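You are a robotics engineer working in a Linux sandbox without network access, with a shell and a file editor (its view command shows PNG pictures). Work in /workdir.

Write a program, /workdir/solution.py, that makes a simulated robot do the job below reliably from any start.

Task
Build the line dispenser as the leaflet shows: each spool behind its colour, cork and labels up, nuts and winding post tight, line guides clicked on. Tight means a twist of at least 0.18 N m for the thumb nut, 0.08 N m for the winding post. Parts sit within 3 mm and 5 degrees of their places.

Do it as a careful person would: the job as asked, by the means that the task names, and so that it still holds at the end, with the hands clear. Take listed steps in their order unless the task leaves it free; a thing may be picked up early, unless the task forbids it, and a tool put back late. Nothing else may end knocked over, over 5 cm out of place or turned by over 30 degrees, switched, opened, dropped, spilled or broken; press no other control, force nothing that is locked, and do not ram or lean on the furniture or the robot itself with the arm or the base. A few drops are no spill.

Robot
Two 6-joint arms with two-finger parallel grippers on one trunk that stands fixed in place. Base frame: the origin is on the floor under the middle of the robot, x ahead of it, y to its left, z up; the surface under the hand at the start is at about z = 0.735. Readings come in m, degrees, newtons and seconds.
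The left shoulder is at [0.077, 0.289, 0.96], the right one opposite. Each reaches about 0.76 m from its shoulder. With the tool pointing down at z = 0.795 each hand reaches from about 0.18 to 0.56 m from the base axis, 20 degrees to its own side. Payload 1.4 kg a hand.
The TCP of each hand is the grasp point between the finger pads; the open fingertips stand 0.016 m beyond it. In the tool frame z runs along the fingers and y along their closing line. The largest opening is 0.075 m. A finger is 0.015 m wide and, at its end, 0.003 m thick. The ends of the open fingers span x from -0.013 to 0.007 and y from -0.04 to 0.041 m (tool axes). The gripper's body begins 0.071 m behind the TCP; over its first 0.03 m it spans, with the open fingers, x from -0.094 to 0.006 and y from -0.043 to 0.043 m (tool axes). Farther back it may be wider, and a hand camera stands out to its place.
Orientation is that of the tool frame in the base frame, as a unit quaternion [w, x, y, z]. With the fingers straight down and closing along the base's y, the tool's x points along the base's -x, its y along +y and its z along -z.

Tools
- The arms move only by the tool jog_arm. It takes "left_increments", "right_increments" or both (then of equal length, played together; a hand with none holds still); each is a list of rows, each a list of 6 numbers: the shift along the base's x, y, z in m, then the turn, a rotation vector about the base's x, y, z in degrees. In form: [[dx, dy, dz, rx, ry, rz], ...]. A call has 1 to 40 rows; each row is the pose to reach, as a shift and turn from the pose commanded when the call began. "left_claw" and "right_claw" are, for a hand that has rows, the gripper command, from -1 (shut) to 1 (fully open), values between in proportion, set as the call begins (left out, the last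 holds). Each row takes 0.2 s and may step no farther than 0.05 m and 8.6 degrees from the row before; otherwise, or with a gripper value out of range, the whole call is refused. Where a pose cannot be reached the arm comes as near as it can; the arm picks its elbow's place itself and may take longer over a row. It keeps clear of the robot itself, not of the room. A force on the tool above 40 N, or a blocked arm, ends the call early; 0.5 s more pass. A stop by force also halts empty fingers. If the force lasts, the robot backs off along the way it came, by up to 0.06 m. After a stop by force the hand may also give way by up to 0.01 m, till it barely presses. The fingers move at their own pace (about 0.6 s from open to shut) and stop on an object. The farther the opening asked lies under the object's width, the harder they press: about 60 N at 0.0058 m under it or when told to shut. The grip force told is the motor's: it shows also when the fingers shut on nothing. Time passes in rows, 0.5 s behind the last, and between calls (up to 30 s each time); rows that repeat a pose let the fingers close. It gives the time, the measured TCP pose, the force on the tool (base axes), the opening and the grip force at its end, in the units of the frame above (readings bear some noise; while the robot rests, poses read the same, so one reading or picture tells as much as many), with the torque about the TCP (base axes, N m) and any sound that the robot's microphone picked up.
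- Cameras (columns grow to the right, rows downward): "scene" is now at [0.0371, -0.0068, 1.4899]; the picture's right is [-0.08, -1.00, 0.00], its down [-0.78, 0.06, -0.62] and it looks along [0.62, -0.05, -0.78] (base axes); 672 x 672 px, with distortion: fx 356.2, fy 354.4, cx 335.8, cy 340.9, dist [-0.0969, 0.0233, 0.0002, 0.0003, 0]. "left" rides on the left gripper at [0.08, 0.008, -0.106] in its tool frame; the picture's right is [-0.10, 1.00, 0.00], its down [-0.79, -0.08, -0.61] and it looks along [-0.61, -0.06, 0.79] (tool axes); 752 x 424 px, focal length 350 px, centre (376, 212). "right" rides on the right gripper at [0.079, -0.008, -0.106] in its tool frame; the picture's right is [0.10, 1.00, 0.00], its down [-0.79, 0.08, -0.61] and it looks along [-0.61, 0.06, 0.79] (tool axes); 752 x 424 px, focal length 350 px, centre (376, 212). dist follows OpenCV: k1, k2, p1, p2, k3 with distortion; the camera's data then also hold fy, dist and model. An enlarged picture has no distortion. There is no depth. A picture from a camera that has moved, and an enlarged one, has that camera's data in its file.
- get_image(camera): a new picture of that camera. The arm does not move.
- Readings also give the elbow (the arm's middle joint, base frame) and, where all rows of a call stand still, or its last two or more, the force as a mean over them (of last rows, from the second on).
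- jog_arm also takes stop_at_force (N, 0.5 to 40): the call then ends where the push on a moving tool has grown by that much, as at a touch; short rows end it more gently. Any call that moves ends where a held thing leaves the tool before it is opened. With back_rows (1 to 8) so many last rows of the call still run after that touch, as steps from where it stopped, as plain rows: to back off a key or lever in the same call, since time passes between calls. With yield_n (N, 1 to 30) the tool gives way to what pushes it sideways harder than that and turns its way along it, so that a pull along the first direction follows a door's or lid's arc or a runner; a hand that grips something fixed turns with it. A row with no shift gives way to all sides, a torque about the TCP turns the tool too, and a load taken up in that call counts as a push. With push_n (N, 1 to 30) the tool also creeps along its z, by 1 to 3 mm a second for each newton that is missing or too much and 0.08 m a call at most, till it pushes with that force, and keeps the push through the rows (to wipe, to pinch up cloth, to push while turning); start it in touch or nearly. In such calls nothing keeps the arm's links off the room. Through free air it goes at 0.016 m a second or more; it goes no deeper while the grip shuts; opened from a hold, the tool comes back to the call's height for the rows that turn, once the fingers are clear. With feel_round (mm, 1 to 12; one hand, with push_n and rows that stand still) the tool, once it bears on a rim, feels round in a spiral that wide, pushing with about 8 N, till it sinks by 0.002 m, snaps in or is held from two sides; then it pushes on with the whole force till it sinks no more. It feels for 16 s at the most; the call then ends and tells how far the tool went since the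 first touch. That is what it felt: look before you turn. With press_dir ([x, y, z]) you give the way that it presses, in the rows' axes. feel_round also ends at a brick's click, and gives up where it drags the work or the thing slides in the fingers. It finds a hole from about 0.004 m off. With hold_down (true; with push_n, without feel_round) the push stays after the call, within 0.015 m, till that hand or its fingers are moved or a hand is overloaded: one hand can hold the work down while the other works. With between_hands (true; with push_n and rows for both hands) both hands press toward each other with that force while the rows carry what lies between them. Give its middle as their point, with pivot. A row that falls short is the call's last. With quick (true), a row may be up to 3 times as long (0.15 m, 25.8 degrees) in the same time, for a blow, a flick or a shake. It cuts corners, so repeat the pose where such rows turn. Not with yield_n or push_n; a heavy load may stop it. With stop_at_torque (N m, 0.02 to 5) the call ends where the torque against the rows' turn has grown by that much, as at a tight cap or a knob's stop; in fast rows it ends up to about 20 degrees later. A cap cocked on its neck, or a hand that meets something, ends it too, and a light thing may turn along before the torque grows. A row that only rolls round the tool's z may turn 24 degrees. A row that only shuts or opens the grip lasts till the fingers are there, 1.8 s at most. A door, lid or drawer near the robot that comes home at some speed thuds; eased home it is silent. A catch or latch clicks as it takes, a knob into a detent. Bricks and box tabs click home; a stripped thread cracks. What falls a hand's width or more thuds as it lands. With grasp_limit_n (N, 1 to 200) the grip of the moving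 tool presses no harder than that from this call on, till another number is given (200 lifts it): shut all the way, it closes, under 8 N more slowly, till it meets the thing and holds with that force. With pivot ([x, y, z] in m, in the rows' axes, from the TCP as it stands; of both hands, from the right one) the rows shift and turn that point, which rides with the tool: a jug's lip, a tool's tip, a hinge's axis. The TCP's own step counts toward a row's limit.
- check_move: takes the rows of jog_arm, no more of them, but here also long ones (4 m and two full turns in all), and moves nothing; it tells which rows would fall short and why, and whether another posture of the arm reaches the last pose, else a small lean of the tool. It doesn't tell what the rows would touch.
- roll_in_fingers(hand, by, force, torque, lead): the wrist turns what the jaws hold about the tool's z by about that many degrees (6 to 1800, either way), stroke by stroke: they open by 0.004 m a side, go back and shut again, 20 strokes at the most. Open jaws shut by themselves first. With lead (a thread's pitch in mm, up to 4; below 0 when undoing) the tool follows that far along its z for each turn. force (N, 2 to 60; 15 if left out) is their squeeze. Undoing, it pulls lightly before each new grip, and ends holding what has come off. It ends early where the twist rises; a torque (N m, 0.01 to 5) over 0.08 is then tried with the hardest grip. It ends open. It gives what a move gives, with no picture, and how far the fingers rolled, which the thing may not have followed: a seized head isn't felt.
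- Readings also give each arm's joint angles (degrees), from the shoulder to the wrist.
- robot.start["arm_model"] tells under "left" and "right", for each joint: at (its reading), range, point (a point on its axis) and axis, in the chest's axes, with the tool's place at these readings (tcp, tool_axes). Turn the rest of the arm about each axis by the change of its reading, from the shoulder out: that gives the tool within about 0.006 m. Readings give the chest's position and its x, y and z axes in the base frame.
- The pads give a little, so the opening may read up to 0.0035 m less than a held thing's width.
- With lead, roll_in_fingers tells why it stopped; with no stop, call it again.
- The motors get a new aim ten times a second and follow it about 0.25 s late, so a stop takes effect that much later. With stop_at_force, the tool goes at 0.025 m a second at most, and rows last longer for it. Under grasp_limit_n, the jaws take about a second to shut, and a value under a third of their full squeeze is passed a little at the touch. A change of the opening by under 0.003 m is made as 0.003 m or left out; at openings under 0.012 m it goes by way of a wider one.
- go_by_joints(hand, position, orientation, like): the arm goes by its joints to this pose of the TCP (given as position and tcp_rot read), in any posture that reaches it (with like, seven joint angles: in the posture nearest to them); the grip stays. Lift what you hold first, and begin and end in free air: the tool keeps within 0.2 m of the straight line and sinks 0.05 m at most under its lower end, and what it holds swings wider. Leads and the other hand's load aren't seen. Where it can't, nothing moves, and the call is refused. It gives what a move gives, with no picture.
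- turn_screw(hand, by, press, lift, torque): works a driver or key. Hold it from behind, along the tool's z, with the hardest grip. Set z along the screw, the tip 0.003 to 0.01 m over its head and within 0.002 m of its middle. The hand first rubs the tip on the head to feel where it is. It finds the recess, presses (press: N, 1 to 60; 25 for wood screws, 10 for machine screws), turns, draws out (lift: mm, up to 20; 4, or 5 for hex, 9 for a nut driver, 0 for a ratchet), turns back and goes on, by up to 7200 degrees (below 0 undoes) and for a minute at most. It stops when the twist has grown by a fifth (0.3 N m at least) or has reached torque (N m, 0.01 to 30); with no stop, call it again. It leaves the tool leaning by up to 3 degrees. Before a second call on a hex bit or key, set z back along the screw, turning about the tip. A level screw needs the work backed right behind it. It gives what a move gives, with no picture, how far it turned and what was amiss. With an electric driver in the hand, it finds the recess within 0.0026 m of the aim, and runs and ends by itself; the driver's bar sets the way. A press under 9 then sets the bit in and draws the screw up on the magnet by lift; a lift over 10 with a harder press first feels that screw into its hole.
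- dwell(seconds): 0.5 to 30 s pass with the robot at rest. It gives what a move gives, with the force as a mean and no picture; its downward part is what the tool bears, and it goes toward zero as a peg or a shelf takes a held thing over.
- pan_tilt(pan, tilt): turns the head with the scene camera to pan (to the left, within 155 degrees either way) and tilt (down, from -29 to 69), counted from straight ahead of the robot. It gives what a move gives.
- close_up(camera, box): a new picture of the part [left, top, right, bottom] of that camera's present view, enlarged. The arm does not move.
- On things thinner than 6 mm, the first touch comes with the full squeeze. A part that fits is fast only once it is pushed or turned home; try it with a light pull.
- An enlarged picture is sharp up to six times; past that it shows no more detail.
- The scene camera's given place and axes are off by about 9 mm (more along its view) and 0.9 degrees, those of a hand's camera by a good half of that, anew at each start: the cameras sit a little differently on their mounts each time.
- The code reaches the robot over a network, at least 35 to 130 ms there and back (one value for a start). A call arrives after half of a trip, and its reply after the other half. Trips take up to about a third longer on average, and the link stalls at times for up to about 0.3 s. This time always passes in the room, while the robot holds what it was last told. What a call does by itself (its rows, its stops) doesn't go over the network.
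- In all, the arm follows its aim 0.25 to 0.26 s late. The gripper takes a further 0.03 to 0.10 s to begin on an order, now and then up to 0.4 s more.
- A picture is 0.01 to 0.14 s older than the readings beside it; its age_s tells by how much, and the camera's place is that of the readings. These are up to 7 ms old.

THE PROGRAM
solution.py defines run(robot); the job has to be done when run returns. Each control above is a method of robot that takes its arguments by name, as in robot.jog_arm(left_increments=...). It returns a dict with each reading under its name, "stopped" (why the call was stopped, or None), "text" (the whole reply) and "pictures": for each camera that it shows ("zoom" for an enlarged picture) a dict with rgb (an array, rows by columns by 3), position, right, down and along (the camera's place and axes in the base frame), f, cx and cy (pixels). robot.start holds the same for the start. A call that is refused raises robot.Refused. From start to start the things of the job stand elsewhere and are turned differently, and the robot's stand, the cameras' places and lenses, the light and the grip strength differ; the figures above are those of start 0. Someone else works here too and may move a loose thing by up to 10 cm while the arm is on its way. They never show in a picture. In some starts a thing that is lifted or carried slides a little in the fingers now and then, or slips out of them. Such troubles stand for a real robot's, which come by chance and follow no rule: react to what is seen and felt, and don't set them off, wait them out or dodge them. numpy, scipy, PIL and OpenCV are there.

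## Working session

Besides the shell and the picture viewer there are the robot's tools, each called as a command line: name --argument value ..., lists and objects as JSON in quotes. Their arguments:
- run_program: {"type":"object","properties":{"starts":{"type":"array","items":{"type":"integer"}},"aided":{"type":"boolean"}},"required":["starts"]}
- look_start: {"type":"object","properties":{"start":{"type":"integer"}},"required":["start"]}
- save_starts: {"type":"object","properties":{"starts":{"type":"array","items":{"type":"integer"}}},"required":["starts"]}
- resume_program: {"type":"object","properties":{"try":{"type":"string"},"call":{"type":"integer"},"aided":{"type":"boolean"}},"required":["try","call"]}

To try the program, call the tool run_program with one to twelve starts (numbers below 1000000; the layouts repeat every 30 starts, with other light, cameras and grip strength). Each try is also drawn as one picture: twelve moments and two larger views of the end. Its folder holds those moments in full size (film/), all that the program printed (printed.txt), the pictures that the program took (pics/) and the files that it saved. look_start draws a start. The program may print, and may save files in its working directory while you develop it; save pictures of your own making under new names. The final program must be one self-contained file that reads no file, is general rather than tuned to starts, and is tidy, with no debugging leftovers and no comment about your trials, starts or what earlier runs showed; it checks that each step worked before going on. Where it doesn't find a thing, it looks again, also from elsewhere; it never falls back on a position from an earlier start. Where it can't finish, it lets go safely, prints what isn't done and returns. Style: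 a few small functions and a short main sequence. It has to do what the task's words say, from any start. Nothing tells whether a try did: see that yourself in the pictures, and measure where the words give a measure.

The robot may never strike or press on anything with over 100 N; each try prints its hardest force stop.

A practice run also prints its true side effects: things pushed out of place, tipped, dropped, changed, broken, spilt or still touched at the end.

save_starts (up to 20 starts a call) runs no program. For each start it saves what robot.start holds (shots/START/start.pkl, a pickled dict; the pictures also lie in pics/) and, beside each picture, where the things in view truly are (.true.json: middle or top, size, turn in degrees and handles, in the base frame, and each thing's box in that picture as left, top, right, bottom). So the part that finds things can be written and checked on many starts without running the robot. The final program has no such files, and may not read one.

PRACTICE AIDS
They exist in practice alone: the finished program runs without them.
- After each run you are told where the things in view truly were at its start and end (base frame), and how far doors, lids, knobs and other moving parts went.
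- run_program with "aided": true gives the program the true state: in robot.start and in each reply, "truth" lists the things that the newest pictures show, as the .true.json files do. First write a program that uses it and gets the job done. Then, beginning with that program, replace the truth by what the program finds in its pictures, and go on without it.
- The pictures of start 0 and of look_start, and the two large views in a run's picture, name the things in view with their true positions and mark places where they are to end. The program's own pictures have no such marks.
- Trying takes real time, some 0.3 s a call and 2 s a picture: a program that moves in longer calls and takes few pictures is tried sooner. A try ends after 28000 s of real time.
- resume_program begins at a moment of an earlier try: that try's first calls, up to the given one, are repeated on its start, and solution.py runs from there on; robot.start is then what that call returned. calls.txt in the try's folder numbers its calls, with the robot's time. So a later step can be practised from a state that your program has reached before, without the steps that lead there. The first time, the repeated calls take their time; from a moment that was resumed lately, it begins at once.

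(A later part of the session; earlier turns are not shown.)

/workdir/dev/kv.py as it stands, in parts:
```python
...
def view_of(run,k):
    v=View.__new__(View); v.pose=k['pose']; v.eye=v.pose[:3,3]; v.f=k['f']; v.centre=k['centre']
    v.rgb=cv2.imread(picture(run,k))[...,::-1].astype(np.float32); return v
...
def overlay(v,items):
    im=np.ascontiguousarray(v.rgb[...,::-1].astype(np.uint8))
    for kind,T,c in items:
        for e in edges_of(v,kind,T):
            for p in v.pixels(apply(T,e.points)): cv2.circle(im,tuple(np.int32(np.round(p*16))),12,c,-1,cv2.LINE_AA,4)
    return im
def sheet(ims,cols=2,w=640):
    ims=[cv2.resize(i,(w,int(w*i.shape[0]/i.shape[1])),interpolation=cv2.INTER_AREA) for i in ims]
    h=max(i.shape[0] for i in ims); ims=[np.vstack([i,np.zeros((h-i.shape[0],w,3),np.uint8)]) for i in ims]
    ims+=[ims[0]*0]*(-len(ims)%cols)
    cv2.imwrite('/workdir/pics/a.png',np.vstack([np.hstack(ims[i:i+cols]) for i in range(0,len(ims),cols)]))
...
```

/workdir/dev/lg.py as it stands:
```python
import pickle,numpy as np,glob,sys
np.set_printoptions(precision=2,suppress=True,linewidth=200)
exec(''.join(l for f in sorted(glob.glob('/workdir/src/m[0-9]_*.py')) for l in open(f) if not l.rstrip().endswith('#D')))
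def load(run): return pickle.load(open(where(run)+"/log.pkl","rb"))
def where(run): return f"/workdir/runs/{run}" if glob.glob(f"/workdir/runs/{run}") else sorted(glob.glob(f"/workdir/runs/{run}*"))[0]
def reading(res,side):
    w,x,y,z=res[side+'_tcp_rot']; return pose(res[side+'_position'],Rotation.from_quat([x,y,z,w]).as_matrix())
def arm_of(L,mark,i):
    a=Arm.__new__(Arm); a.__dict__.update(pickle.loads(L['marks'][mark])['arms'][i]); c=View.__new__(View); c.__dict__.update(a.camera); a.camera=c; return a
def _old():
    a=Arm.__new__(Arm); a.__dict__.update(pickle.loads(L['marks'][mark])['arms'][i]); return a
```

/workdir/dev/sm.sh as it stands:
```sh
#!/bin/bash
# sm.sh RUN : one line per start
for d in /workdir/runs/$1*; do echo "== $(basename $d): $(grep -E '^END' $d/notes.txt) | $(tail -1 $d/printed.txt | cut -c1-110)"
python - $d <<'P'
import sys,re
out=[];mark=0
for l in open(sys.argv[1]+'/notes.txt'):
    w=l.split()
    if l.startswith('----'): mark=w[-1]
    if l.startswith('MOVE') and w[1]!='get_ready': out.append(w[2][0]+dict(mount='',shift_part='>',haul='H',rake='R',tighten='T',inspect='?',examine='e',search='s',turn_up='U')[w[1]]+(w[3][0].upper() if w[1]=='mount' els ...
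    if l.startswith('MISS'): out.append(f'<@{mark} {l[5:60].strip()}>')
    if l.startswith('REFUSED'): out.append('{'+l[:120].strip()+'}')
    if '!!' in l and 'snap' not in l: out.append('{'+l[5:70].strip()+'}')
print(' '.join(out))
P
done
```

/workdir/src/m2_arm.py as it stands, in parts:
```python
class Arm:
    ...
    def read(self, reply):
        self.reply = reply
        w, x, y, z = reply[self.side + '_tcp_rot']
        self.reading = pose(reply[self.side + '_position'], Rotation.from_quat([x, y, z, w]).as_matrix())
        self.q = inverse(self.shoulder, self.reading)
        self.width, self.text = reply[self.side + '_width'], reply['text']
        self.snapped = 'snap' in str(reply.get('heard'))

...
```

run_program --starts '[1,7,8,12,14,17,19,21,23,24]' --aided true

```text
start 1: the program ran to its end; ended at 3104 s after 1592 calls; force stops 0; side effects: none; picture: runs/038_start1/film.png
truly, at the start (base frame, m): dispenser base middle [0.434, 0.145, 0.769], turned -143.0 degrees; brake disc middle [0.375, 0.332, 0.74], turned -3.0 degrees; suture spool middle [0.539, 0.446, 0.749], turned -120.0 degrees; brake disc middle [0.528, 0.329, 0.74], turned 154.0 degrees; brake disc middle [0.45, 0.344, 0.74], turned -145.0 degrees; suture spool middle [0.447, 0.419, 0.749], turned -65.0 degrees; thumb nut middle [0.461, -0.146, 0.747], turned 23.0 degrees; line guide middle [0.378, -0.181, 0.755], turned -59.0 degrees; thumb nut middle [0.488, -0.211, 0.747], turned 23.0 degrees; line guide middle [0.398, -0.229, 0.755], turned -79.0 degrees; thumb nut middle [0.515, -0.276, 0.747], turned 23.0 degrees; line guide middle [0.418, -0.277, 0.755], turned -62.0 degrees; winding post middle [0.442, -0.322, 0.77], turned 23.0 degrees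; fittings tray middle [0.444, -0.235, 0.74], turned -67.0 degrees
truly, at the end (base frame, m): dispenser base middle [0.391, 0.169, 0.769], turned -123.0 degrees; brake disc middle [0.465, 0.231, 0.752], turned -39.0 degrees; suture spool middle [0.464, 0.231, 0.771], turned 128.0 degrees; suture spool middle [0.422, 0.164, 0.771], turned -87.0 degrees; suture spool middle [0.378, 0.096, 0.771], turned -138.0 degrees; thumb nut middle [0.464, 0.231, 0.793], turned 40.0 degrees; line guide middle [0.334, 0.125, 0.763], turned -123.0 degrees; thumb nut middle [0.421, 0.164, 0.793], turned 21.0 degrees; line guide middle [0.421, 0.259, 0.763], turned -123.0 degrees; thumb nut middle [0.378, 0.097, 0.793], turned -11.0 degrees; line guide middle [0.377, 0.192, 0.763], turned 57.0 degrees; winding post middle [0.296, 0.088, 0.778], turned 151.0 degrees; fittings tray middle [0.444, -0.235, 0.74], turned -67.0 degrees; tissue box middle [0.207, -0.885, 0.886], turned 176.0 degrees
The line dispenser is built.

start 7: the program ran to its end; ended at 4279 s after 2208 calls; force stops 0; side effects: none; picture: runs/038_start7/film.png
truly, at the start (base frame, m): dispenser base middle [0.496, 0.103, 0.769], turned -13.0 degrees; brake disc middle [0.48, 0.446, 0.74], turned -84.0 degrees; suture spool middle [0.54, 0.312, 0.749], turned -136.0 degrees; brake disc middle [0.583, 0.401, 0.74], turned -81.0 degrees; suture spool middle [0.661, 0.31, 0.749], turned -75.0 degrees; brake disc middle [0.766, 0.32, 0.74], turned 57.0 degrees; suture spool middle [0.395, 0.333, 0.749], turned -80.0 degrees; thumb nut middle [0.615, -0.197, 0.747], turned -35.0 degrees; line guide middle [0.541, -0.146, 0.755], turned -117.0 degrees; thumb nut middle [0.575,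 -0.254, 0.747], turned -35.0 degrees; line guide middle [0.511, -0.188, 0.755], turned -137.0 degrees; thumb nut middle [0.535, -0.312, 0.747], turned -35.0 degrees; line guide middle [0.481, -0.231, 0.755], turned -120.0 degrees; winding post middle [0.456, -0.276, 0.77], turned -35.0 degrees; fittings tray middle [0.531, -0.23, 0.74], turned -125.0 degrees
truly, at the end (base frame, m): dispenser base middle [0.348, -0.042, 0.769], turned -61.0 degrees; suture spool middle [0.329, 0.052, 0.771], turned 140.0 degrees; suture spool middle [0.367, -0.018, 0.771], turned -131.0 degrees; suture spool middle [0.406, -0.088, 0.771], turned -134.0 degrees; thumb nut middle [0.406, -0.089, 0.793], turned -141.0 degrees; line guide middle [0.283, 0.027, 0.763], turned -61.0 degrees; thumb nut middle [0.367, -0.018, 0.793], turned -24.0 degrees; line guide middle [0.36, -0.114, 0.763], turned 119.0 degrees; thumb nut middle [0.329, 0.052, 0.793], turned -61.0 degrees; line guide middle [0.322, -0.043, 0.763], turned -62.0 degrees; winding post middle [0.299, -0.407, 0.744], turned 90.0 degrees; fittings tray middle [0.459, -0.25, 0.754], turned -87.0 degrees
Stopped: no post is to be seen. Not done: post

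start 8: the program ran to its end; ended at 2336 s after 1289 calls; force stops 0; side effects: none; picture: runs/038_start8/film.png
truly, at the start (base frame, m): dispenser base middle [0.432, 0.21, 0.769], turned 177.0 degrees; brake disc middle [0.604, 0.089, 0.74], turned -38.0 degrees; suture spool middle [0.547, 0.394, 0.749], turned -105.0 degrees; brake disc middle [0.639, 0.279, 0.74], turned -108.0 degrees; suture spool middle [0.743, 0.362, 0.749], turned -72.0 degrees; brake disc middle [0.339, 0.443, 0.74], turned -89.0 degrees; suture spool middle [0.455, 0.449, 0.749], turned -48.0 degrees; thumb nut middle [0.508, -0.057, 0.747], turned 24.0 degrees; line guide middle [0.425, -0.093, 0.755], turned -58.0 degrees; thumb nut middle [0.536, -0.121, 0.747], turned 24.0 degrees; line guide middle [0.446, -0.141, 0.755], turned -78.0 degrees; thumb nut middle [0.564, -0.185, 0.747], turned 24.0 degrees; line guide middle [0.467, -0.188, 0.755], turned -61.0 degrees; winding post middle [0.492, -0.233, 0.77], turned 24.0 degrees; fittings tray middle [0.492, -0.145, 0.74], turned -66.0 degrees
truly, at the end (base frame, m): dispenser base middle [0.345, 0.12, 0.769], turned 108.0 degrees; suture spool middle [0.347, 0.024, 0.771], turned -69.0 degrees; suture spool middle [0.322, 0.1, 0.771], turned 123.0 degrees; suture spool middle [0.297, 0.176, 0.771], turned -134.0 degrees; thumb nut middle [0.322, 0.1, 0.793], turned 41.0 degrees; line guide middle [0.397, 0.04, 0.763], turned -72.0 degrees; thumb nut middle [0.347, 0.024, 0.793], turned 126.0 degrees; line guide middle [0.372, 0.116, 0.763], turned -72.0 degrees; thumb nut middle [0.298, 0.176, 0.793], turned 110.0 degrees; line guide middle [0.347, 0.192, 0.763], turned -72.0 degrees; winding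 post middle [0.342, 0.245, 0.778], turned 102.0 degrees; fittings tray middle [0.492, -0.145, 0.74], turned -66.0 degrees
The line dispenser is built.

start 12: the program ran to its end; ended at 4176 s after 2379 calls; force stops 0; side effects: none; picture: runs/038_start12/film.png
truly, at the start (base frame, m): dispenser base middle [0.373, 0.159, 0.769], turned -160.0 degrees; brake disc middle [0.636, 0.351, 0.74], turned 10.0 degrees; suture spool middle [0.475, 0.421, 0.749], turned -128.0 degrees; brake disc middle [0.586, 0.262, 0.74], turned 119.0 degrees; suture spool middle [0.435, 0.563, 0.749], turned -44.0 degrees; thumb nut middle [0.589, -0.096, 0.747], turned -21.0 degrees; line guide middle [0.505, -0.063, 0.755], turned -103.0 degrees; thumb nut middle [0.564, -0.161, 0.747], turned -21.0 degrees; line guide middle [0.486, -0.112, 0.755], turned -123.0 degrees; thumb nut middle [0.538, -0.226, 0.747], turned -21.0 degrees; line guide middle [0.468, -0.16, 0.755], turned -106.0 degrees; winding post middle [0.454, -0.21, 0.77], turned -21.0 degrees; fittings tray middle [0.515, -0.148, 0.74], turned -111.0 degrees
truly, at the end (base frame, m): dispenser base middle [0.399, 0.076, 0.769], turned -124.0 degrees; suture spool middle [0.475, 0.136, 0.771], turned 156.0 degrees; suture spool middle [0.429, 0.07, 0.771], turned 165.0 degrees; brake disc middle [0.384, 0.004, 0.752], turned 123.0 degrees; suture spool middle [0.384, 0.004, 0.771], turned -119.0 degrees; thumb nut middle [0.429, 0.07, 0.793], turned -48.0 degrees; line guide middle [0.511, -0.066, 0.755], turned -104.0 degrees; thumb nut middle [0.474, 0.136, 0.793], turned 33.0 degrees; line guide middle [0.491, -0.114, 0.755], turned -124.0 degrees; thumb nut middle [0.329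, -0.253, 0.743], turned 97.0 degrees; line guide middle [0.497, -0.17, 0.755], turned -110.0 degrees; winding post middle [0.458, -0.212, 0.77], turned -22.0 degrees; fittings tray middle [0.521, -0.15, 0.74], turned -112.0 degrees
Stopped: DROPPED nut. Not done: brown nut, blue guide, yellow guide, brown guide, post

start 14: the program ran to its end; ended at 1831 s after 1015 calls; force stops 0; side effects: none; picture: runs/038_start14/film.png
truly, at the start (base frame, m): dispenser base middle [0.43, 0.138, 0.769], turned 9.0 degrees; brake disc middle [0.563, 0.319, 0.74], turned 69.0 degrees; suture spool middle [0.473, 0.38, 0.749], turned -177.0 degrees; brake disc middle [0.646, 0.195, 0.74], turned 82.0 degrees; suture spool middle [0.668, 0.539, 0.749], turned -82.0 degrees; brake disc middle [0.416, 0.284, 0.74], turned 96.0 degrees; suture spool middle [0.529, 0.519, 0.749], turned -38.0 degrees; thumb nut middle [0.591, -0.064, 0.747], turned -12.0 degrees; line guide middle [0.503, -0.045, 0.755], turned -94.0 degrees; thumb nut middle [0.577, -0.132, 0.747], turned -12.0 degrees; line guide middle [0.492, -0.096, 0.755], turned -114.0 degrees; thumb nut middle [0.562, -0.201, 0.747], turned -12.0 degrees; line guide middle [0.481, -0.147, 0.755], turned -97.0 degrees; winding post middle [0.476, -0.198, 0.77], turned -12.0 degrees; fittings tray middle [0.527, -0.127, 0.74], turned -102.0 degrees
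truly, at the end (base frame, m): dispenser base middle [0.35, 0.075, 0.769], turned 61.0 degrees; suture spool middle [0.281, 0.009, 0.771], turned 11.0 degrees; suture spool middle [0.319, 0.079, 0.771], turned -148.0 degrees; suture spool middle [0.358, 0.149, 0.771], turned -92.0 degrees; thumb nut middle [0.28, 0.008, 0.793], turned -40.0 degrees; line guide middle [0.503, -0.045, 0.755], turned -94.0 degrees; thumb nut middle [0.319, 0.078, 0.793], turned 140.0 degrees; line guide middle [0.492, -0.096, 0.755], turned -114.0 degrees; thumb nut middle [0.317, 0.032, 0.755], turned -73.0 degrees; line guide middle [0.481, -0.147, 0.755], turned -97.0 degrees; winding post middle [0.484, -0.217, 0.77], turned -19.0 degrees; fittings tray middle [0.527, -0.127, 0.74], turned -102.0 degrees; tissue box middle [0.207, -0.785, 0.886], turned 176.0 degrees
Stopped: there is no way to get at it. Not done: brown nut, blue guide, yellow guide, brown guide, post

start 17: the program ran to its end; ended at 3062 s after 1637 calls; force stops 0; side effects: none; picture: runs/038_start17/film.png
truly, at the start (base frame, m): dispenser base middle [0.528, 0.098, 0.769], turned -87.0 degrees; brake disc middle [0.388, 0.106, 0.74], turned -140.0 degrees; suture spool middle [0.545, 0.327, 0.749], turned -79.0 degrees; brake disc middle [0.548, 0.456, 0.74], turned 178.0 degrees; suture spool middle [0.635, 0.393, 0.749], turned -87.0 degrees; brake disc middle [0.609, 0.461, 0.74], turned 7.0 degrees; suture spool middle [0.362, 0.233, 0.749], turned -45.0 degrees; thumb nut middle [0.495, -0.237, 0.747], turned -24.0 degrees; line guide middle [0.412, -0.201, 0.755], turned -106.0 degrees; thumb nut middle [0.466, -0.301, 0.747], turned -24.0 degrees; line guide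 middle [0.391, -0.248, 0.755], turned -126.0 degrees; thumb nut middle [0.438, -0.365, 0.747], turned -24.0 degrees; line guide middle [0.37, -0.296, 0.755], turned -109.0 degrees; winding post middle [0.354, -0.345, 0.77], turned -24.0 degrees; fittings tray middle [0.418, -0.286, 0.74], turned -114.0 degrees
truly, at the end (base frame, m): dispenser base middle [0.344, -0.005, 0.769], turned -79.0 degrees; suture spool middle [0.354, 0.092, 0.771], turned -151.0 degrees; brake disc middle [0.369, 0.013, 0.752], turned 136.0 degrees; suture spool middle [0.369, 0.013, 0.771], turned 179.0 degrees; suture spool middle [0.384, -0.066, 0.771], turned 122.0 degrees; thumb nut middle [0.354, 0.091, 0.793], turned -43.0 degrees; line guide middle [0.333, -0.076, 0.763], turned 100.0 degrees; thumb nut middle [0.384, -0.066, 0.793], turned -134.0 degrees; line guide middle [0.303, 0.081, 0.763], turned -79.0 degrees; thumb nut middle [0.369, 0.012, 0.793], turned 15.0 degrees; line guide middle [0.318, 0.003, 0.763], turned -80.0 degrees; winding post middle [0.331, -0.129, 0.778], turned 25.0 degrees; fittings tray middle [0.415, -0.291, 0.74], turned -111.0 degrees
The line dispenser is built.

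start 19: the program ran to its end; ended at 3126 s after 1684 calls; force stops 0; side effects: none; picture: runs/038_start19/film.png
truly, at the start (base frame, m): dispenser base middle [0.545, -0.016, 0.769], turned -154.0 degrees; brake disc middle [0.276, 0.172, 0.74], turned -113.0 degrees; suture spool middle [0.464, 0.222, 0.749], turned -128.0 degrees; brake disc middle [0.642, 0.191, 0.74], turned 156.0 degrees; suture spool middle [0.635, 0.314, 0.749], turned -102.0 degrees; brake disc middle [0.464, 0.428, 0.74], turned 27.0 degrees; suture spool middle [0.469, 0.313, 0.749], turned -36.0 degrees; thumb nut middle [0.52, -0.216, 0.747], turned 12.0 degrees; line guide middle [0.432, -0.235, 0.755], turned -70.0 degrees; thumb nut middle [0.535, -0.285, 0.747], turned 12.0 degrees; line guide middle [0.443, -0.286, 0.755], turned -90.0 degrees; thumb nut middle [0.549, -0.353, 0.747], turned 12.0 degrees; line guide middle [0.454, -0.337, 0.755], turned -73.0 degrees; winding post middle [0.469, -0.386, 0.77], turned 12.0 degrees; fittings tray middle [0.487, -0.3, 0.74], turned -78.0 degrees
truly, at the end (base frame, m): dispenser base middle [0.357, -0.012, 0.769], turned 114.0 degrees; suture spool middle [0.368, -0.108, 0.771], turned 168.0 degrees; suture spool middle [0.336, -0.034, 0.771], turned -142.0 degrees; suture spool middle [0.304, 0.039, 0.771], turned -91.0 degrees; thumb nut middle [0.368, -0.108, 0.793], turned -96.0 degrees; line guide middle [0.416, -0.087, 0.763], turned -66.0 degrees; thumb nut middle [0.304, 0.039, 0.793], turned 31.0 degrees; line guide middle [0.383, -0.014, 0.763], turned -66.0 degrees; thumb nut middle [0.336, -0.035, 0.793], turned 14.0 degrees; line guide middle [0.351, 0.06, 0.763], turned -67.0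 degrees; winding post middle [0.341, 0.112, 0.778], turned 102.0 degrees; fittings tray middle [0.486, -0.302, 0.74], turned -77.0 degrees
The line dispenser is built.

start 21: the program ran to its end; ended at 2124 s after 1178 calls; force stops 0; side effects: none; picture: runs/038_start21/film.png
truly, at the start (base frame, m): dispenser base middle [0.529, 0.017, 0.769], turned 68.0 degrees; brake disc middle [0.612, 0.367, 0.74], turned 30.0 degrees; suture spool middle [0.59, 0.221, 0.749], turned -105.0 degrees; brake disc middle [0.522, 0.264, 0.74], turned 97.0 degrees; suture spool middle [0.693, 0.269, 0.749], turned -105.0 degrees; brake disc middle [0.685, -0.056, 0.74], turned 20.0 degrees; suture spool middle [0.446, 0.235, 0.749], turned -69.0 degrees; thumb nut middle [0.579, -0.283, 0.747], turned -9.0 degrees; line guide middle [0.49, -0.269, 0.755], turned -91.0 degrees; thumb nut middle [0.568, -0.353, 0.747], turned -9.0 degrees; line guide middle [0.482, -0.321, 0.755], turned -111.0 degrees; thumb nut middle [0.557, -0.422, 0.747], turned -9.0 degrees; line guide middle [0.474, -0.372, 0.755], turned -94.0 degrees; winding post middle [0.471, -0.423, 0.77], turned -9.0 degrees; fittings tray middle [0.518, -0.35, 0.74], turned -99.0 degrees
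truly, at the end (base frame, m): dispenser base middle [0.322, -0.068, 0.769], turned 82.0 degrees; suture spool middle [0.281, -0.156, 0.771], turned 179.0 degrees; suture spool middle [0.292, -0.075, 0.771], turned -52.0 degrees; suture spool middle [0.302, 0.003, 0.771], turned -151.0 degrees; thumb nut middle [0.282, -0.155, 0.793], turned 16.0 degrees; line guide middle [0.333, -0.162, 0.763], turned -98.0 degrees; thumb nut middle [0.292, -0.076, 0.793], turned 17.0 degrees; line guide middle [0.344, -0.083, 0.763], turned -98.0 degrees; thumb nut middle [0.303, 0.003, 0.793], turned 33.0 degrees; line guide middle [0.354, -0.004, 0.763], turned -98.0 degrees; winding post middle [0.373, 0.046, 0.778], turned 122.0 degrees; fittings tray middle [0.518, -0.35, 0.74], turned -99.0 degrees
The line dispenser is built.

start 23: the program ran to its end; ended at 1943 s after 1001 calls; force stops 0; side effects: none; picture: runs/038_start23/film.png
truly, at the start (base frame, m): dispenser base middle [0.537, 0.064, 0.769], turned -26.0 degrees; brake disc middle [0.444, 0.487, 0.74], turned 15.0 degrees; suture spool middle [0.608, 0.312, 0.749], turned -100.0 degrees; brake disc middle [0.681, 0.328, 0.74], turned -66.0 degrees; suture spool middle [0.326, 0.413, 0.749], turned -52.0 degrees; thumb nut middle [0.485, -0.13, 0.747], turned 8.0 degrees; line guide middle [0.395, -0.142, 0.755], turned -74.0 degrees; thumb nut middle [0.494, -0.199, 0.747], turned 8.0 degrees; line guide middle [0.402, -0.193, 0.755], turned -94.0 degrees; thumb nut middle [0.503, -0.268, 0.747], turned 8.0 degrees; line guide middle [0.409, -0.245, 0.755], turned -77.0 degrees; winding post middle [0.421, -0.295, 0.77], turned 8.0 degrees; fittings tray middle [0.445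, -0.211, 0.74], turned -82.0 degrees
truly, at the end (base frame, m): dispenser base middle [0.347, 0.053, 0.769], turned 60.0 degrees; brake disc middle [0.276, -0.012, 0.752], turned -41.0 degrees; suture spool middle [0.605, 0.311, 0.749], turned -100.0 degrees; brake disc middle [0.317, 0.057, 0.752], turned 7.0 degrees; suture spool middle [0.708, 0.408, 0.749], turned -61.0 degrees; brake disc middle [0.392, 0.431, 0.754], turned -26.0 degrees; suture spool middle [0.322, 0.563, 0.749], turned -48.0 degrees; thumb nut middle [0.485, -0.13, 0.747], turned 8.0 degrees; line guide middle [0.395, -0.142, 0.755], turned -74.0 degrees; thumb nut middle [0.494, -0.199, 0.747], turned 8.0 degrees; line guide middle [0.402, -0.193, 0.755], turned -94.0 degrees; thumb nut middle [0.503, -0.268, 0.747], turned 8.0 degrees; line guide middle [0.409, -0.245, 0.755], turned -77.0 degrees; winding post middle [0.421, -0.295, 0.77], turned 8.0 degrees; fittings tray middle [0.445, -0.211, 0.74], turned -82.0 degrees; tissue box middle [0.207, -0.885, 0.886], turned 176.0 degrees
Stopped: the disc tipped by 110 degrees is not where it was. Not done: brown disc, blue spool, yellow spool, brown spool, blue nut, yellow nut, brown nut, blue guide, yellow guide, brown guide, post

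start 24: the program ran to its end; ended at 2211 s after 1254 calls; force stops 0; side effects: none; picture: runs/038_start24/film.png
truly, at the start (base frame, m): dispenser base middle [0.495, 0.019, 0.769], turned -71.0 degrees; brake disc middle [0.498, 0.221, 0.74], turned -110.0 degrees; suture spool middle [0.54, 0.313, 0.749], turned -115.0 degrees; brake disc middle [0.579, 0.218, 0.74], turned -120.0 degrees; suture spool middle [0.739, 0.312, 0.749], turned -103.0 degrees; brake disc middle [0.641, 0.175, 0.74], turned 167.0 degrees; suture spool middle [0.452, 0.325, 0.749], turned -69.0 degrees; thumb nut middle [0.549, -0.262, 0.747], turned 12.0 degrees; line guide middle [0.461, -0.281, 0.755], turned -70.0 degrees; thumb nut middle [0.564, -0.331, 0.747], turned 12.0 degrees; line guide middle [0.472, -0.332, 0.755], turned -90.0 degrees; thumb nut middle [0.579, -0.399, 0.747], turned 12.0 degrees; line guide middle [0.483, -0.383, 0.755], turned -73.0 degrees; winding post middle [0.499, -0.432, 0.77], turned 12.0 degrees; fittings tray middle [0.516, -0.346, 0.74], turned -78.0 degrees
truly, at the end (base frame, m): dispenser base middle [0.343, -0.008, 0.769], turned -77.0 degrees; suture spool middle [0.349, 0.088, 0.771], turned -67.0 degrees; suture spool middle [0.367, 0.01, 0.771], turned -147.0 degrees; suture spool middle [0.386, -0.068, 0.771], turned -140.0 degrees; thumb nut middle [0.349, 0.087, 0.793], turned 44.0 degrees; line guide middle [0.317, -0.002, 0.763], turned 103.0 degrees; thumb nut middle [0.368, 0.01, 0.793], turned -48.0 degrees; line guide middle [0.299, 0.076, 0.763], turned 103.0 degrees; thumb nut middle [0.386, -0.068, 0.793], turned 39.0 degrees; line guide middle [0.336, -0.08, 0.763], turned -76.0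 degrees; winding post middle [0.336, -0.134, 0.778], turned 65.0 degrees; fittings tray middle [0.516, -0.346, 0.74], turned -78.0 degrees
The line dispenser is built.
```

```bash
cd /workdir; sh dev/sm.sh 038 | cut -c1-2200
```

```text
== 038_start1: END t=3103.7 call=1592 pics=505 | The line dispenser is built.
l>d <@31 DROPPED disc> led led lHs lD <@81 DROPPED disc> l?d led led lD lD lD lS l>s lS lS r>n lN lTn r>n <@492 DROPPED nut> ren r>n <@516 DROPPED nut> ren ren r>n <@547 DROPPED nut> ren ren ren r>n lN lTn rN lTn r>g lG <@916 the guide is not where it was> l?g reg lG <@971 DROPPED guide> l?g leg reg leg rUg reg reg lG <@1055 the guide is not where it was> l?g r>g reg reg reg lG {1172 stopped in row 1 (left hand): it sank and bears again, or is} reg lG <@1186 DROPPED guide> l?g reg reg lUg <@1236 something is in the way beside the guide tipped by 90 d> r>g reg rsg reg reg reg lG rUg reg lsg reg lG {1409 stopped in row 1 (left hand): it sank and bears again, or is} rP <@1417 the hand does not come to rest in its place> l?p rep rep rP lTp
== 038_start12: END t=4176.5 call=2379 pics=878 | Stopped: DROPPED nut. Not done: brown nut, blue guide, yellow guide, brown guide, post
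rHs lep lD lep lep lep rep l>d <@120 DROPPED disc> led led lD led lUd <@189 the picture does not agree with the readings> led led led lUd <@228 something is in the way beside the disc tipped by 150 d> lUd <@258 something is in the way beside the disc tipped by 150 d> l>s lRd l>d lD {381 stopped in row 5 (left hand): the held thing left the tool; t} <@360 it has slipped out of the fingers> l?d lS lS lS r>n lN <@500 the base is not where it was> l?n ren rUn ren rUn ren rUn ren rUn ren rUn ren rUn ren rUn ren r>n lN <@785 DROPPED nut> l?n ren rUn <@830 something is in the way beside the nut tipped by 20 deg> ren rUn <@850 DROPPED nut tipped by 20 degrees> ren rUn ren r>n lN <@922 the base is not where it was> l?n ren lUn ren ren r>n ren lN <@1051 DROPPED nut> l?n len lRn len ren lN <@1120 the base is not where it was> l?n len lN lTn r>n ren rUn ren rUn ren rUn <@1400 DROPPED nut tipped by 20 degrees> ren rUn ren rUn ren rUn ren rN <@1506 DROPPED nut> l?n ren rUn rUn ren ren rN {1627 stopped in row 6 (right hand): the held thing left the tool;} <@1615 it has slipped out of the fingers> l?n ren lN lTn r>n ren ren rUn ren rUn ren ren rUn ren rUn <@1920 DROPPED nut tipped by 20 degrees> len len len ren ren ren ren ren ren ren ren ren ren lsn ren ren rUn ren ren rUn rUn <@2095 the nut tipped by 60 degrees is not where it was> ren len len len len ren ren ren ren ren ren ren ren rsn rUn ren ren rUn {2239 stopped in row 11 (right hand): the held thing left the tool} <@2226 it has slipped out of the fingers> ren ren rUn ren rN <@2285 DROPPED nut> r?n ren rUn rUn ren
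== 038_start14: END t=1778.6 call=1015 pics=347 | Stopped: there is no way to get at it. Not done: brown nut, blue guide, yellow guide, brown guide, post
rHs lHs lD lD <@110 DROPPED disc> l?d led lD <@151 DROPPED disc> l?d led lD <@191 DROPPED disc> l?d led lUd led lD l>d <@287 DROPPED disc> led lD lS <@344 DROPPED spool> l?s les lUs les lS lRs l>s lS lS rN <@538 DROPPED nut> l?n len r>n ren rUn ren rN lTn r>n ren rN <@803 DROPPED nut> l?n ren rep rN lTn <@982 there is no way to get at it> <@985 there is no way to get at it> <@987 there is no way to get at it> <@989 there is no way to get at it> <@991 there is no way to get at it> <@993 there is no way to get at it> <@995 there is no way to get at it> <@997 there is no way to get at it> <@999 there is no way to get at it> <@1001 there is no way to get at it> <@1003 there is no way to get at it> <@1005 there is no way to get at it> <@1007 there is no way to get at it> <@1009 there is no way to get at it> <@1011 there is no way to get at it> <@1013 there is no way to get at it>
== 038_start17: END t=3062.3 call=1637 pics=510 | The line dispenser is built.
l>s l>d <@53 DROPPED disc> led l>d lHs rHs lD {169 stopped in row 1 (left hand): it sank and bears again, or is} lD l>d lD lS <@259 DROPPED spool> l?s les lS <@298 DROPPED spool> l?s les lS l>s <@365 DROPPED spool> les l>s lS lS <@442 DROPPED spool> r?s les lS rN <@510 the hand does not come to rest in its place> l?n len rN lTn rN lTn lUn <@845 something is in the way beside the nut tipped by 180 de> len lUn <@865 something is in the way beside the nut tipped by 180 de> len lUn <@885 something is in the way beside the nut tipped by 180 de> len lUn <@905 something is in the way beside the nut tipped by 180 de> len lUn <@925 something is in the way beside the nut tipped by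 180 de> len lRn len lUn l>n {1003 stopped in row 7 (left hand): the held thing left the tool;} <@989 it has slipped out of the fingers> len lUn len lN rTn rG <@1176 the guide is not where it was> l?g reg rG <@1230 DROPPED guide> l?g reg rG {1292 stopped in row 1 (right hand): it sank and bears again, or i} rG <@1300 the guide is not where it was> l?g reg rG <@1345 the guide is not where it was> l?g reg lG {1410 stopped in row 1 (left hand): it sank and bears again, or is} rRg reg r>g reg lUg leg lG rP rTp
== 038_start19: END t=3125.5 call=1684 pics=519 | The line dispenser is built.
l>d rHs lHs lHs l>d rD lD {209 stopped in row 1 (left hand): it sank and bears again, or is} l>d <@219 DROPPED disc> led led lD l>s rS l>s lS <@361 DROPPED spool> r?s les les lS <@407 DROPPED spool> r?s res rS <@447 the spool is not where it was> r?s les res rS {539 stopped in row 1 (right hand): it sank and bears again, or is} lS rN rTn rN {717 stopped in row 6 (right hand): the held thing left the tool;} <@706 it has slipped out of the fingers> r?n ren rN lHs {811 stopped in row 2 (left hand): the arm was blocked; the comman} <@787 stopped in row 2 (left hand): the arm was blocked; the> rTn r>n <@933 the picture does not agree with the readings> ren r>n ren rUn ren rN <@1025 DROPPED nut> l?n ren rUn <@1064 DROPPED nut tipped by 180 degrees> ren rN <@1092 DROPPED nut> l?n ren ren rRn lsn <@1149 no nut is to be seen> ren ren lN lTn rG rG rG <@1372 DROPPED guide> l?g reg r>g reg reg rUg reg reg rG rP <@1517 DROPPED post> l?p rep rep rep rep rP {1595 stopped in row 1 (right hand): it sank and bears again, or i} lTp
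== 038_start21: END t=2124.2 call=1178 pics=325 | The line dispenser is built.
lHs rHs lD l>d lD <@135 DROPPED disc> r?d led led lD rRd r>d rD <@253 DROPPED disc> l?d red red r>d red red rD l>s <@375 DROPPED spool> les les lS <@404 DROPPED spool> r?s les lS lRs l>s lS lS rN rTn {610 right hand out of reach, approached as far as the arm can: ro} <@599 a pose is out of reach> rTn rN rTn rN lTn rG rG rG rP lTp
== 038_start23: END t=1943.3 call=1001 pics=389 | Stopped: the disc tipped by 110 degrees is not where it was. Not done: brown disc, blue spool, yellow spool, b
lHs lHs rHs lD l>d {156 stopped in row 1 (left hand): the held thing left the tool; t} <@141 it has slipped out of the fingers> led l>d lD <@188 DROPPED disc> l?d led lD l>d {268 stopped in row 7 (left hand): the held thing left the tool; t} <@257 it has slipped out of the fingers> led l>d lD <@302 DROPPED disc> l?d led lUd led lUd <@372 something is in the way beside the disc tipped by 90 de> led lRd led l>s lUd <@432 DROPPED disc tipped by 100 degrees> led lUd <@459 something is in the way beside the disc tipped by 180 d> led lUd l>d led lRd led lRd led lRd led lUd <@588 something is in the way beside the disc tipped by 180 d> led lRd led lRd led lUd led lHs lRd rHs led led led lRd <@762 the disc tipped by 180 degrees is not where it was> lRd led led lRd led lUd lRd led lRd led led lRd lRd <@902 the disc tipped by 110 degrees is not where it was> led lRd led lRd led lUd
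== 038_start24: END t=2211.3 call=1254 pics=356 | The line dispenser is built.
lHs {56 stopped in row 1 (left hand): the arm was blocked; the command} <@31 stopped in row 1 (left hand): the arm was blocked; the> rHs lD lD l>d <@147 DROPPED disc> led l>d lD lS lRs lRs l>s lS lS <@341 DROPPED spool> r?s les lS rN lTn rN lTn rN rTn rG <@843 the guide has the wrong colour> l?g reg reg rG rG <@923 DROPPED guide> r?g reg rG r>p rG <@1018 the guide is not where it was> r?g reg r>g reg reg rUg reg reg rG {1154 stopped in row 1 (right hand): it sank and bears again, or i} rP rTp
== 038_start7: END t=4279.1 call=2208 pics=833 | Stopped: no post is to be seen. Not done: post
lHs lHs {76 stopped in row 2 (left hand): the arm was blocked; the command} <@57 stopped in row 2 (left hand): the arm was blocked; the> lHs lD lD l>s lRd lRd lRd l>d lD lS lS <@309 DROPPED spool> r?s les lS lS rN lTn rN <@549 the hand does not come to rest in its place> r?n ren rN <@620 DROPPED nut> r?n ren r>g rN rTn r>n rN <@856 DROPPED nut> r?n ren r>p r>n ren rUn ren rN {991 stopped in row 7 (right hand): the held thing left the tool;} <@977 it has slipped out of the fingers> r?n ren rUn <@1019 something is in the way beside the nut tipped by 180 de> ren rUn <@1041 something is in the way beside the nut tipped by 180 de> ren rUn <@1061 something is in the way beside the nut tipped by 180 de> ren rRn ren rUn <@1101 something is in the way beside the nut tipped by 180 de> ren rRn ren rRn ren rRn ren rUn <@1181 something is in the way beside the nut tipped by 180 de> ren rUn rRn ren rN rTn rG rG <@1415 DROPPED guide> r?g reg rG rRg <@1488 the picture does not agree with the readings> reg rRg reg rRg reg rRg reg rRg reg rRg reg rRg reg rG rP <@1672 DROPPED post> r?p rep rep rep rRp lsp <@1735 no post is to be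 seen> rep rep rep r>p rep rep rep rep rep r>p <@1830 something is in the way beside the post tipped by 100 d> rep rep rep rep rRp rep rep rep lsp <@1898 no post is to be seen> rep rep rep rep rep rep r>p <@1954 something is in the way beside the post tipped by 100 d> rep rep r>p <@1980 something is in the way beside the post tipped by 100 d> rep rep lsp rep rep rep rep rep rep rRp <@2056 the post tipped by 100 degrees is not where it was> rep r>p rep rep rep r>p <@2115 DROPPED post tipped by 110 degrees> rep rep rRp rep rep rep lsp <@2178 no post is to be seen> rep
== 038_start8: END t=2335.8 call=1289 pics=340 | The line dispenser is built.
lHs rHs lHs lD l>d lD l>d <@177 DROPPED disc> led l>d <@203 DROPPED disc> led lD <@229 DROPPED disc> l?d led lD lS lRs l>s lS <@374 DROPPED spool> l?s les lUs <@415 DROPPED spool tipped by 20 degrees> les lS lS rN lTn rN lTn r>n r>n lN lTn rG rG {1009 stopped in row 1 (right hand): it sank and bears again, or i} r>g lG <@1042 the guide does not go onto its pin> l?g reg lG {1160 stopped in row 1 (left hand): it sank and bears again, or is} r>p lP lTp
```

```bash
cd /workdir/runs; seg(){ awk -v m="$2" '$0 ~ "^---- mark "m"$"{f=1;print;next} /^---- mark/{if(f) exit} f' 038_start$1/notes.txt | cut -c1-170; }; for a in "1 916" "1 1055" "17 1176" "17 1300" "17 1345" "24 1018" "24 843"; do echo "=== $a"; seg $a | tail -n +3 | grep -v creep | tail -9; done
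```

```text
=== 1 916
MOVE mount left guide  [316.5  -82.87] -140 tilt 0 guide blue [-92.  -24.1] -180
guide score 0.76 125 moved [-2.2  -0.46 -2.08] [ 1.14 -0.8   1.04]
guide score 0.66 99 moved [-0.2  -0.89  3.49] [-0.4  -1.39 -0.21]
  off [-1.7  -0.29 -2.53] [-0.04  0.37  0.02]
shut 0.0136 [-1.03 -1.57  0.73]
base 86 [399.27 168.35] -119.78 lean [ 0.55 -0.46] sag 0.61
guide score 0.17 64 moved [-0.02  0.06  2.83] [-0.01 -0.02 -0.  ]
down [315.27 -83.9  737.79] T [0.319, -0.083, 0.751] tilt 1
MISS the guide is not where it was
=== 1 1055
guide score 0.72 116 moved [-2.27 -1.15  3.42] [-2.08  0.04 -0.54]
  off [ 3.57 -0.35 -1.43] [-0.16 -0.49  0.64]
guide score 0.72 117 moved [ 0.26  0.11 -0.22] [-2.48  0.14 -0.31]
  off [ 0.22 -1.16 -0.3 ] [0.11 0.1  0.25]
shut 0.0134 [-0.15  0.59  0.01]
base 74 [398.64 167.29] -120.09 lean [ 0.2  -0.38] sag 0.27
guide score 0.3 94 moved [ 0.43 -0.49  2.1 ] [0.01 0.05 0.01]
down [318.57 -70.37 736.42] T [0.319, -0.067, 0.752] tilt 2
MISS the guide is not where it was
=== 17 1176
MOVE mount right guide  [ 405. -204.] 80 tilt 0 guide blue [-92.  -24.1] 180
guide score 0.78 114 moved [ 0.93  1.69 -2.96] [-1.1  -0.42 -3.89]
guide score 0.81 107 moved [-1.75 -0.22  4.3 ] [-0.59 -0.47 -0.22]
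  off [ 1.2   1.36 -4.1 ] [-0.3   0.21  0.47]
shut 0.0134 [0.82 0.21 1.  ]
base 105 [338.45   2.4 ] -80.03 lean [-0.64  1.49] sag -4.57
guide score 0.25 79 moved [-0.05 -0.14 -1.19] [-0.02  0.04 -0.  ]
down [ 404.23 -202.08  733.68] T [0.405, -0.208, 0.755] tilt 0
MISS the guide is not where it was
=== 17 1300
MOVE mount right guide  [ 365.5  -300.87] 70 tilt 0 guide yellow [-12.  -24.1] 180
guide score 0.78 127 moved [ 0.71 -2.05 -3.51] [-0.87  0.54  3.23]
guide score 0.79 118 moved [-0.54  0.6   1.77] [-1.66  0.8  -0.11]
  off [-0.11 -1.19 -3.94] [0.14 0.41 0.04]
shut 0.0134 [0.03 1.87 0.93]
base 130 [339.83   1.33] -80.02 lean [-0.67  1.89] sag -3.1
guide score 0.2 67 moved [-0.27 -0.03  2.33] [ 0.02 -0.02 -0.01]
DROP guide [ 376.7  -254.14  766.27]
MISS the guide is not where it was
=== 17 1345
MOVE mount right guide  [ 378.56 -253.46] 77 tilt 0 guide yellow [-12.  -24.1] 180
guide score 0.77 116 moved [-0.52  3.33 -1.87] [-0.78  0.36  0.39]
guide score 0.77 122 moved [-1.31  0.26  1.64] [-1.54  0.7   0.15]
  off [ 0.58  0.32 -1.83] [-0.2  -0.1  -0.24]
shut 0.0134 [1.14 0.6  0.83]
base 137 [339.66   1.88] -79.98 lean [-0.69  1.9 ] sag -3.45
guide score 0.18 69 moved [-0.1  -0.01  6.65] [-0.    0.01 -0.02]
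DROP guide [328.3  -21.35 811.52]
MISS the guide is not where it was
=== 24 1018
MOVE mount right guide  [ 480.69 -383.93] -72 tilt 0 guide brown [ 68.  -24.1] -180
guide score 0.79 125 moved [ 1.29  0.67 -2.11] [ 0.6  -0.08  0.29]
guide score 0.79 113 moved [0.03 0.4  0.33] [ 1.01 -0.04 -0.21]
  off [ 0.8  -0.43  0.24] [-0.25  0.04  0.11]
shut 0.0133 [-0.27 -1.56  0.76]
base 171 [341.81  -3.76] -76.02 lean [0.87 0.97] sag -0.9
guide score 0.28 65 moved [-0.07 -0.01  3.55] [-0.01  0.03  0.01]
DROP guide [ 474.02 -332.09  772.7 ]
MISS the guide is not where it was
=== 24 843
guide score 0.27 75 moved [-1.84 -1.3   2.44] [ -1.14  -0.04 -10.32]
guide score 0.35 88 moved [  3.24   1.64 -12.53] [ -0.1    0.09 -19.01]
  off [-1.86 -2.46 11.92] [ 0.17  0.17 18.87]
guide score 0.3 86 moved [ 5.02 -2.06 -6.89] [ 0.04  0.98 19.45]
guide score 0.36 93 moved [-30.49  28.5   -6.81] [ 1.88 -0.33 10.92]
  off [ 29.78 -27.99   6.98] [  0.    -0.33 -10.84]
guide score 0.26 78 moved [-7.91  0.35 -3.02] [ 0.37 -0.58 -1.31]
guide score 0.35 92 moved [-20.55  -3.74  -2.94] [-1.53 -0.19 -3.6 ]
MISS the guide has the wrong colour
```

```bash
cd /workdir; cat dev/kv.py; cat dev/ds.py
```

```text
"""kv.py RUN call... : guess (red) and fit (green) drawn on the pictures"""
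exec(open('/workdir/dev/lg.py').read())
@lru_cache
def total(run): return sum(len(e[4]) for e in load(run)['log'])
def picture(run,k):
    d=where(run)
    fs=sorted(glob.glob(d+'/pics/*.png'),key=lambda f:int(f.split('/')[-1].split('_')[0]))
    fs=[f for f in fs if int(f.split('/')[-1].split('_')[0])>0]
    return fs[-total(run):][k['pic']-1]
def view_of(run,k):
    v=View.__new__(View); v.pose=k['pose']; v.eye=v.pose[:3,3]; v.f=k['f']; v.centre=k['centre']
    v.rgb=cv2.imread(picture(run,k))[...,::-1].astype(np.float32); return v
def pano(run,call,offset=np.zeros(3)):
    """the first panorama at or after this call"""
    i,P=0,[]
    for n,name,kw,res,p in load(run)['log']:
        i+=len(p)
        if n>=call and kw.get('camera')=='scene' and len(P)<2: P.append(dict(p['zoom'],rgb=cv2.imread(picture(run,dict(pic=i)))[...,::-1].copy())); tr=res.get('truth')
    class R:
        def close_up(s,**k): return dict(pictures=dict(zoom=P.pop(0)))
    return panorama(R(),pose(offset)),tr
def overlay(v,items):
    im=np.ascontiguousarray(v.rgb[...,::-1].astype(np.uint8))
    for kind,T,c in items:
        for e in edges_of(v,kind,T):
            for p in v.pixels(apply(T,e.points)): cv2.circle(im,tuple(np.int32(np.round(p*16))),12,c,-1,cv2.LINE_AA,4)
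    return im
def sheet(ims,cols=2,w=640):
    ims=[cv2.resize(i,(w,int(w*i.shape[0]/i.shape[1])),interpolation=cv2.INTER_AREA) for i in ims]
    h=max(i.shape[0] for i in ims); ims=[np.vstack([i,np.zeros((h-i.shape[0],w,3),np.uint8)]) for i in ims]
    ims+=[ims[0]*0]*(-len(ims)%cols)
    cv2.imwrite('/workdir/pics/a.png',np.vstack([np.hstack(ims[i:i+cols]) for i in range(0,len(ims),cols)]))
if __name__=='__main__':
    run=sys.argv[1]; L=load(run); ims=[]
    o=dict(a.split('=') for a in sys.argv[2:] if '=' in a)
    for a in sys.argv[2:]:
        if '=' in a: continue
        lo,hi=map(int,(a+'-'+a).split('-')[:2])
        for k in L['kept']:
            if lo<=k['call']<=hi and o.get('kind',k['kind'])==k['kind']:
                v=view_of(run,k); im=overlay(v,[(k['kind'],k['guess'],(0,0,255)),(k['kind'],k['T'],(0,255,0))])
                cv2.putText(im,f"{k['call']} {k['kind']} {k['n']}",(5,25),0,.8,(0,255,255),2); ims.append(im)
    sheet(ims,int(o.get('cols',2)),int(o.get('w',640))); print(len(ims))
"""dataset of examine pictures: list of (run, wide, close, truth)"""
exec(open('/workdir/dev/kv.py').read().split("if __name__")[0])
import os
NAME=dict(disc='brake disc',spool='suture spool',nut='thumb nut',guide='line guide',post='winding post')
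def dataset(*pats):
    out=[]
    for pat in pats:
      for d in sorted(glob.glob(f'/workdir/runs/{pat}*')):
        run=os.path.basename(d); K=pickle.load(open(d+'/log.pkl','rb'))['kept']
        for a,b in zip(K,K[1:]):
            if a['kind'].startswith('wide'):
                kind,colour=a['kind'][5:].split(':'); kind=[k for k in NAME if k in kind][0]; sort=sort_of(Part(kind,colour,None))
                ts=[t for t in b['truth'] or [] if t['name']==NAME[sort[0]]]
                t=min(ts,key=lambda t:norm(np.array(t['centre'])-a['T'][:3,3]),default=None)
                if t and norm(np.array(t['centre'])-a['T'][:3,3])>.05: t=None
                out.append((run,a,b,sort,t))
    return out
```

```bash
cd /workdir; cat > dev/hg.py <<'E'
exec(open('/workdir/dev/ds.py').read())
import re
ims=[]
for run,lo in [('038_start1',916),('038_start1',1055),('038_start17',1176),('038_start17',1300),('038_start17',1345),('038_start24',1018)]:
    ks=[k for k in load(run)['kept'] if k['call']>lo and k['kind']=='guide' and k['T'][2,3]>.755]
    k=ks[0]; v=view_of(run,k); im=overlay(v,[(k['kind'],k['T'],(0,255,0))]); ims.append(im)
sheet(ims,3,500)
E
python dev/hg.py
```

```text
(no output)
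```

View /workdir/pics/a.png

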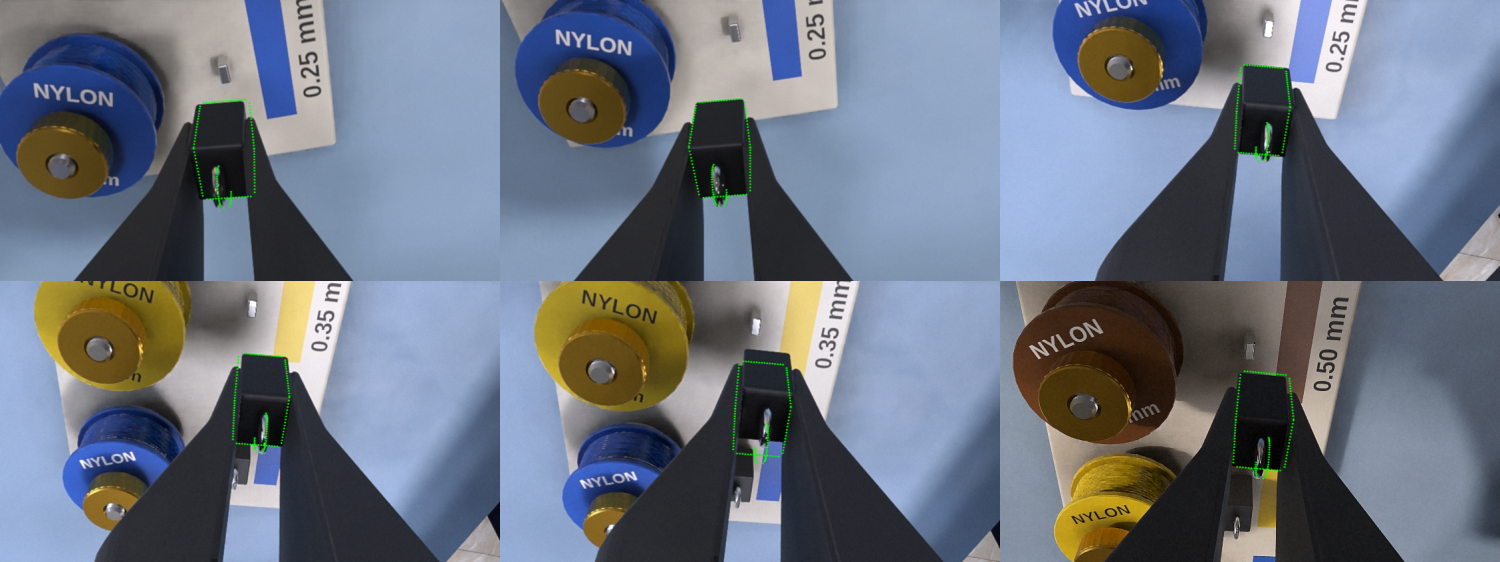

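```bash
cd /workdir/runs; cat > ../dev/seg.sh <<'E'
#!/bin/bash
# seg.sh RUN START MARK
awk -v m="$3" '$0 ~ "^---- mark "m"$"{f=1;print;next} /^---- mark/{if(f) exit} f' /workdir/runs/$1_start$2/notes.txt | cut -c1-150
E
chmod +x ../dev/seg.sh; for a in "1 1417" "17 510" "7 549"; do echo "=== $a"; ../dev/seg.sh 038 $a | tail -n +3 | grep -E "MOVE|off|held|MISS|lined|press" | tail -13; done;  for a in "12 500" "12 922" "12 1120" "19 447" "19 933" "7 1488"; do echo "=== $a"; ../dev/seg.sh 038 $a | tail -n +3 | grep -v creep | (head -1; tail -5); done
```

```text
=== 1 1417
  off [-11.62  -5.09 -11.35] [-0.48  1.7  -0.67]
  off [-5.63 -2.14 -9.03] [-0.6   0.66 -0.56]
  off [ 3.05 -1.49 -5.96] [-0.5  -0.26 -1.38]
held [-4.    0.35 41.77] w 0.0122 T [0.286, 0.084, 0.806] tilt 3
  off [-4.28 -5.24 -5.4 ] [ 1.74  0.66 -0.08]
  off [-3.98 -4.63 -5.21] [ 1.06 -0.45  0.11]
  off [-5.38 -3.55 -5.09] [ 1.3  -0.06  0.12]
  off [-0.99 -5.88 -5.16] [ 0.79 -0.35  0.06]
  off [-3.4  -3.05 -5.46] [ 1.17 -0.37  0.08]
  off [-2.41 -3.33 -5.58] [ 0.88 -0.7  -0.04]
  off [-0.56 -4.79 -5.39] [ 0.66 -0.65  0.18]
  off [-3.03 -3.97 -5.26] [ 0.99 -0.27 -0.11]
MISS the hand does not come to rest in its place
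=== 17 510
MOVE mount right nut  [ 462. -299.] 0 tilt 0 nut blue [-92.  28.] -136
  off [ 0.34 -5.03 -2.82] [-0.51 -0.6   0.58]
  off [-0.   -1.86 -1.25] [-0.41 -0.03  0.48]
held [-4.49  1.01 17.96] w 0.0269 T [0.356, 0.089, 0.837] tilt 2
  off [-1.96 -4.75 -1.32] [0.89 0.35 0.07]
  off [-2.87 -5.29 -5.21] [-0.27  0.31  0.03]
  off [-2.63 -3.4  -5.1 ] [-0.35  0.31  0.04]
  off [-2.11 -4.37 -5.22] [-0.75 -0.14 -0.08]
  off [-2.03 -4.25 -4.99] [-0.31  0.45  0.02]
  off [-1.97 -5.05 -4.89] [-0.83 -0.14 -0.1 ]
  off [-1.99 -4.65 -5.08] [-0.77  0.18 -0.04]
  off [-1.85 -3.81 -5.17] [-0.64  0.25  0.03]
MISS the hand does not come to rest in its place
=== 7 549
MOVE mount right nut  [ 589. -260.] -16 tilt 15 nut yellow [-12.  28.] 103
  off [-2.84 -6.64 -5.34] [-0.53  0.94  0.26]
  off [ 0.48 -1.15  0.92] [-0.31 -0.03  0.19]
held [ 0.52 -0.63 20.62] w 0.0272 T [0.366, -0.031, 0.83] tilt 2
  off [-2.48 -1.6  -0.51] [0.14 0.36 0.03]
  off [-1.2  -1.64 -2.47] [-0.08  0.27  0.15]
  off [-1.46 -1.51 -0.99] [-0.09  0.18  0.1 ]
  off [-2.56 -2.08 -3.43] [-0.38  0.35  0.08]
  off [-1.93 -1.84 -1.39] [-0.23  0.29  0.08]
  off [-1.66 -2.22 -2.83] [-0.38  0.39 -0.08]
  off [-1.65 -2.13 -1.87] [-0.3   0.41  0.08]
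  off [-2.03 -2.36 -2.75] [-0.43  0.47  0.09]
MISS the hand does not come to rest in its place
=== 12 500
MOVE mount left nut  [ 328. -147.] -19 tilt 10 nut blue [-92.  28.] 103
=== 12 922
MOVE mount left nut  [ 326. -125.] -38 tilt 5 nut blue [-92.  28.] 103
=== 12 1120
MOVE mount left nut  [457.58   8.73] -16 tilt 5 nut blue [-92.  28.] 102
=== 19 447
MOVE mount right spool yellow [412.16  -3.45] 40 tilt 5 spool yellow [-12.  28.] -55
=== 19 933
MOVE shift_part right nut tipped by 150 degrees  [ 530.13 -290.83] 2 tilt 10 to [ 340. -380.]
=== 7 1488
MOVE rake right guide tipped by 70 degrees  [452.5  -73.05] 83 -15 90 [0.03 0.01 0.  ]
```

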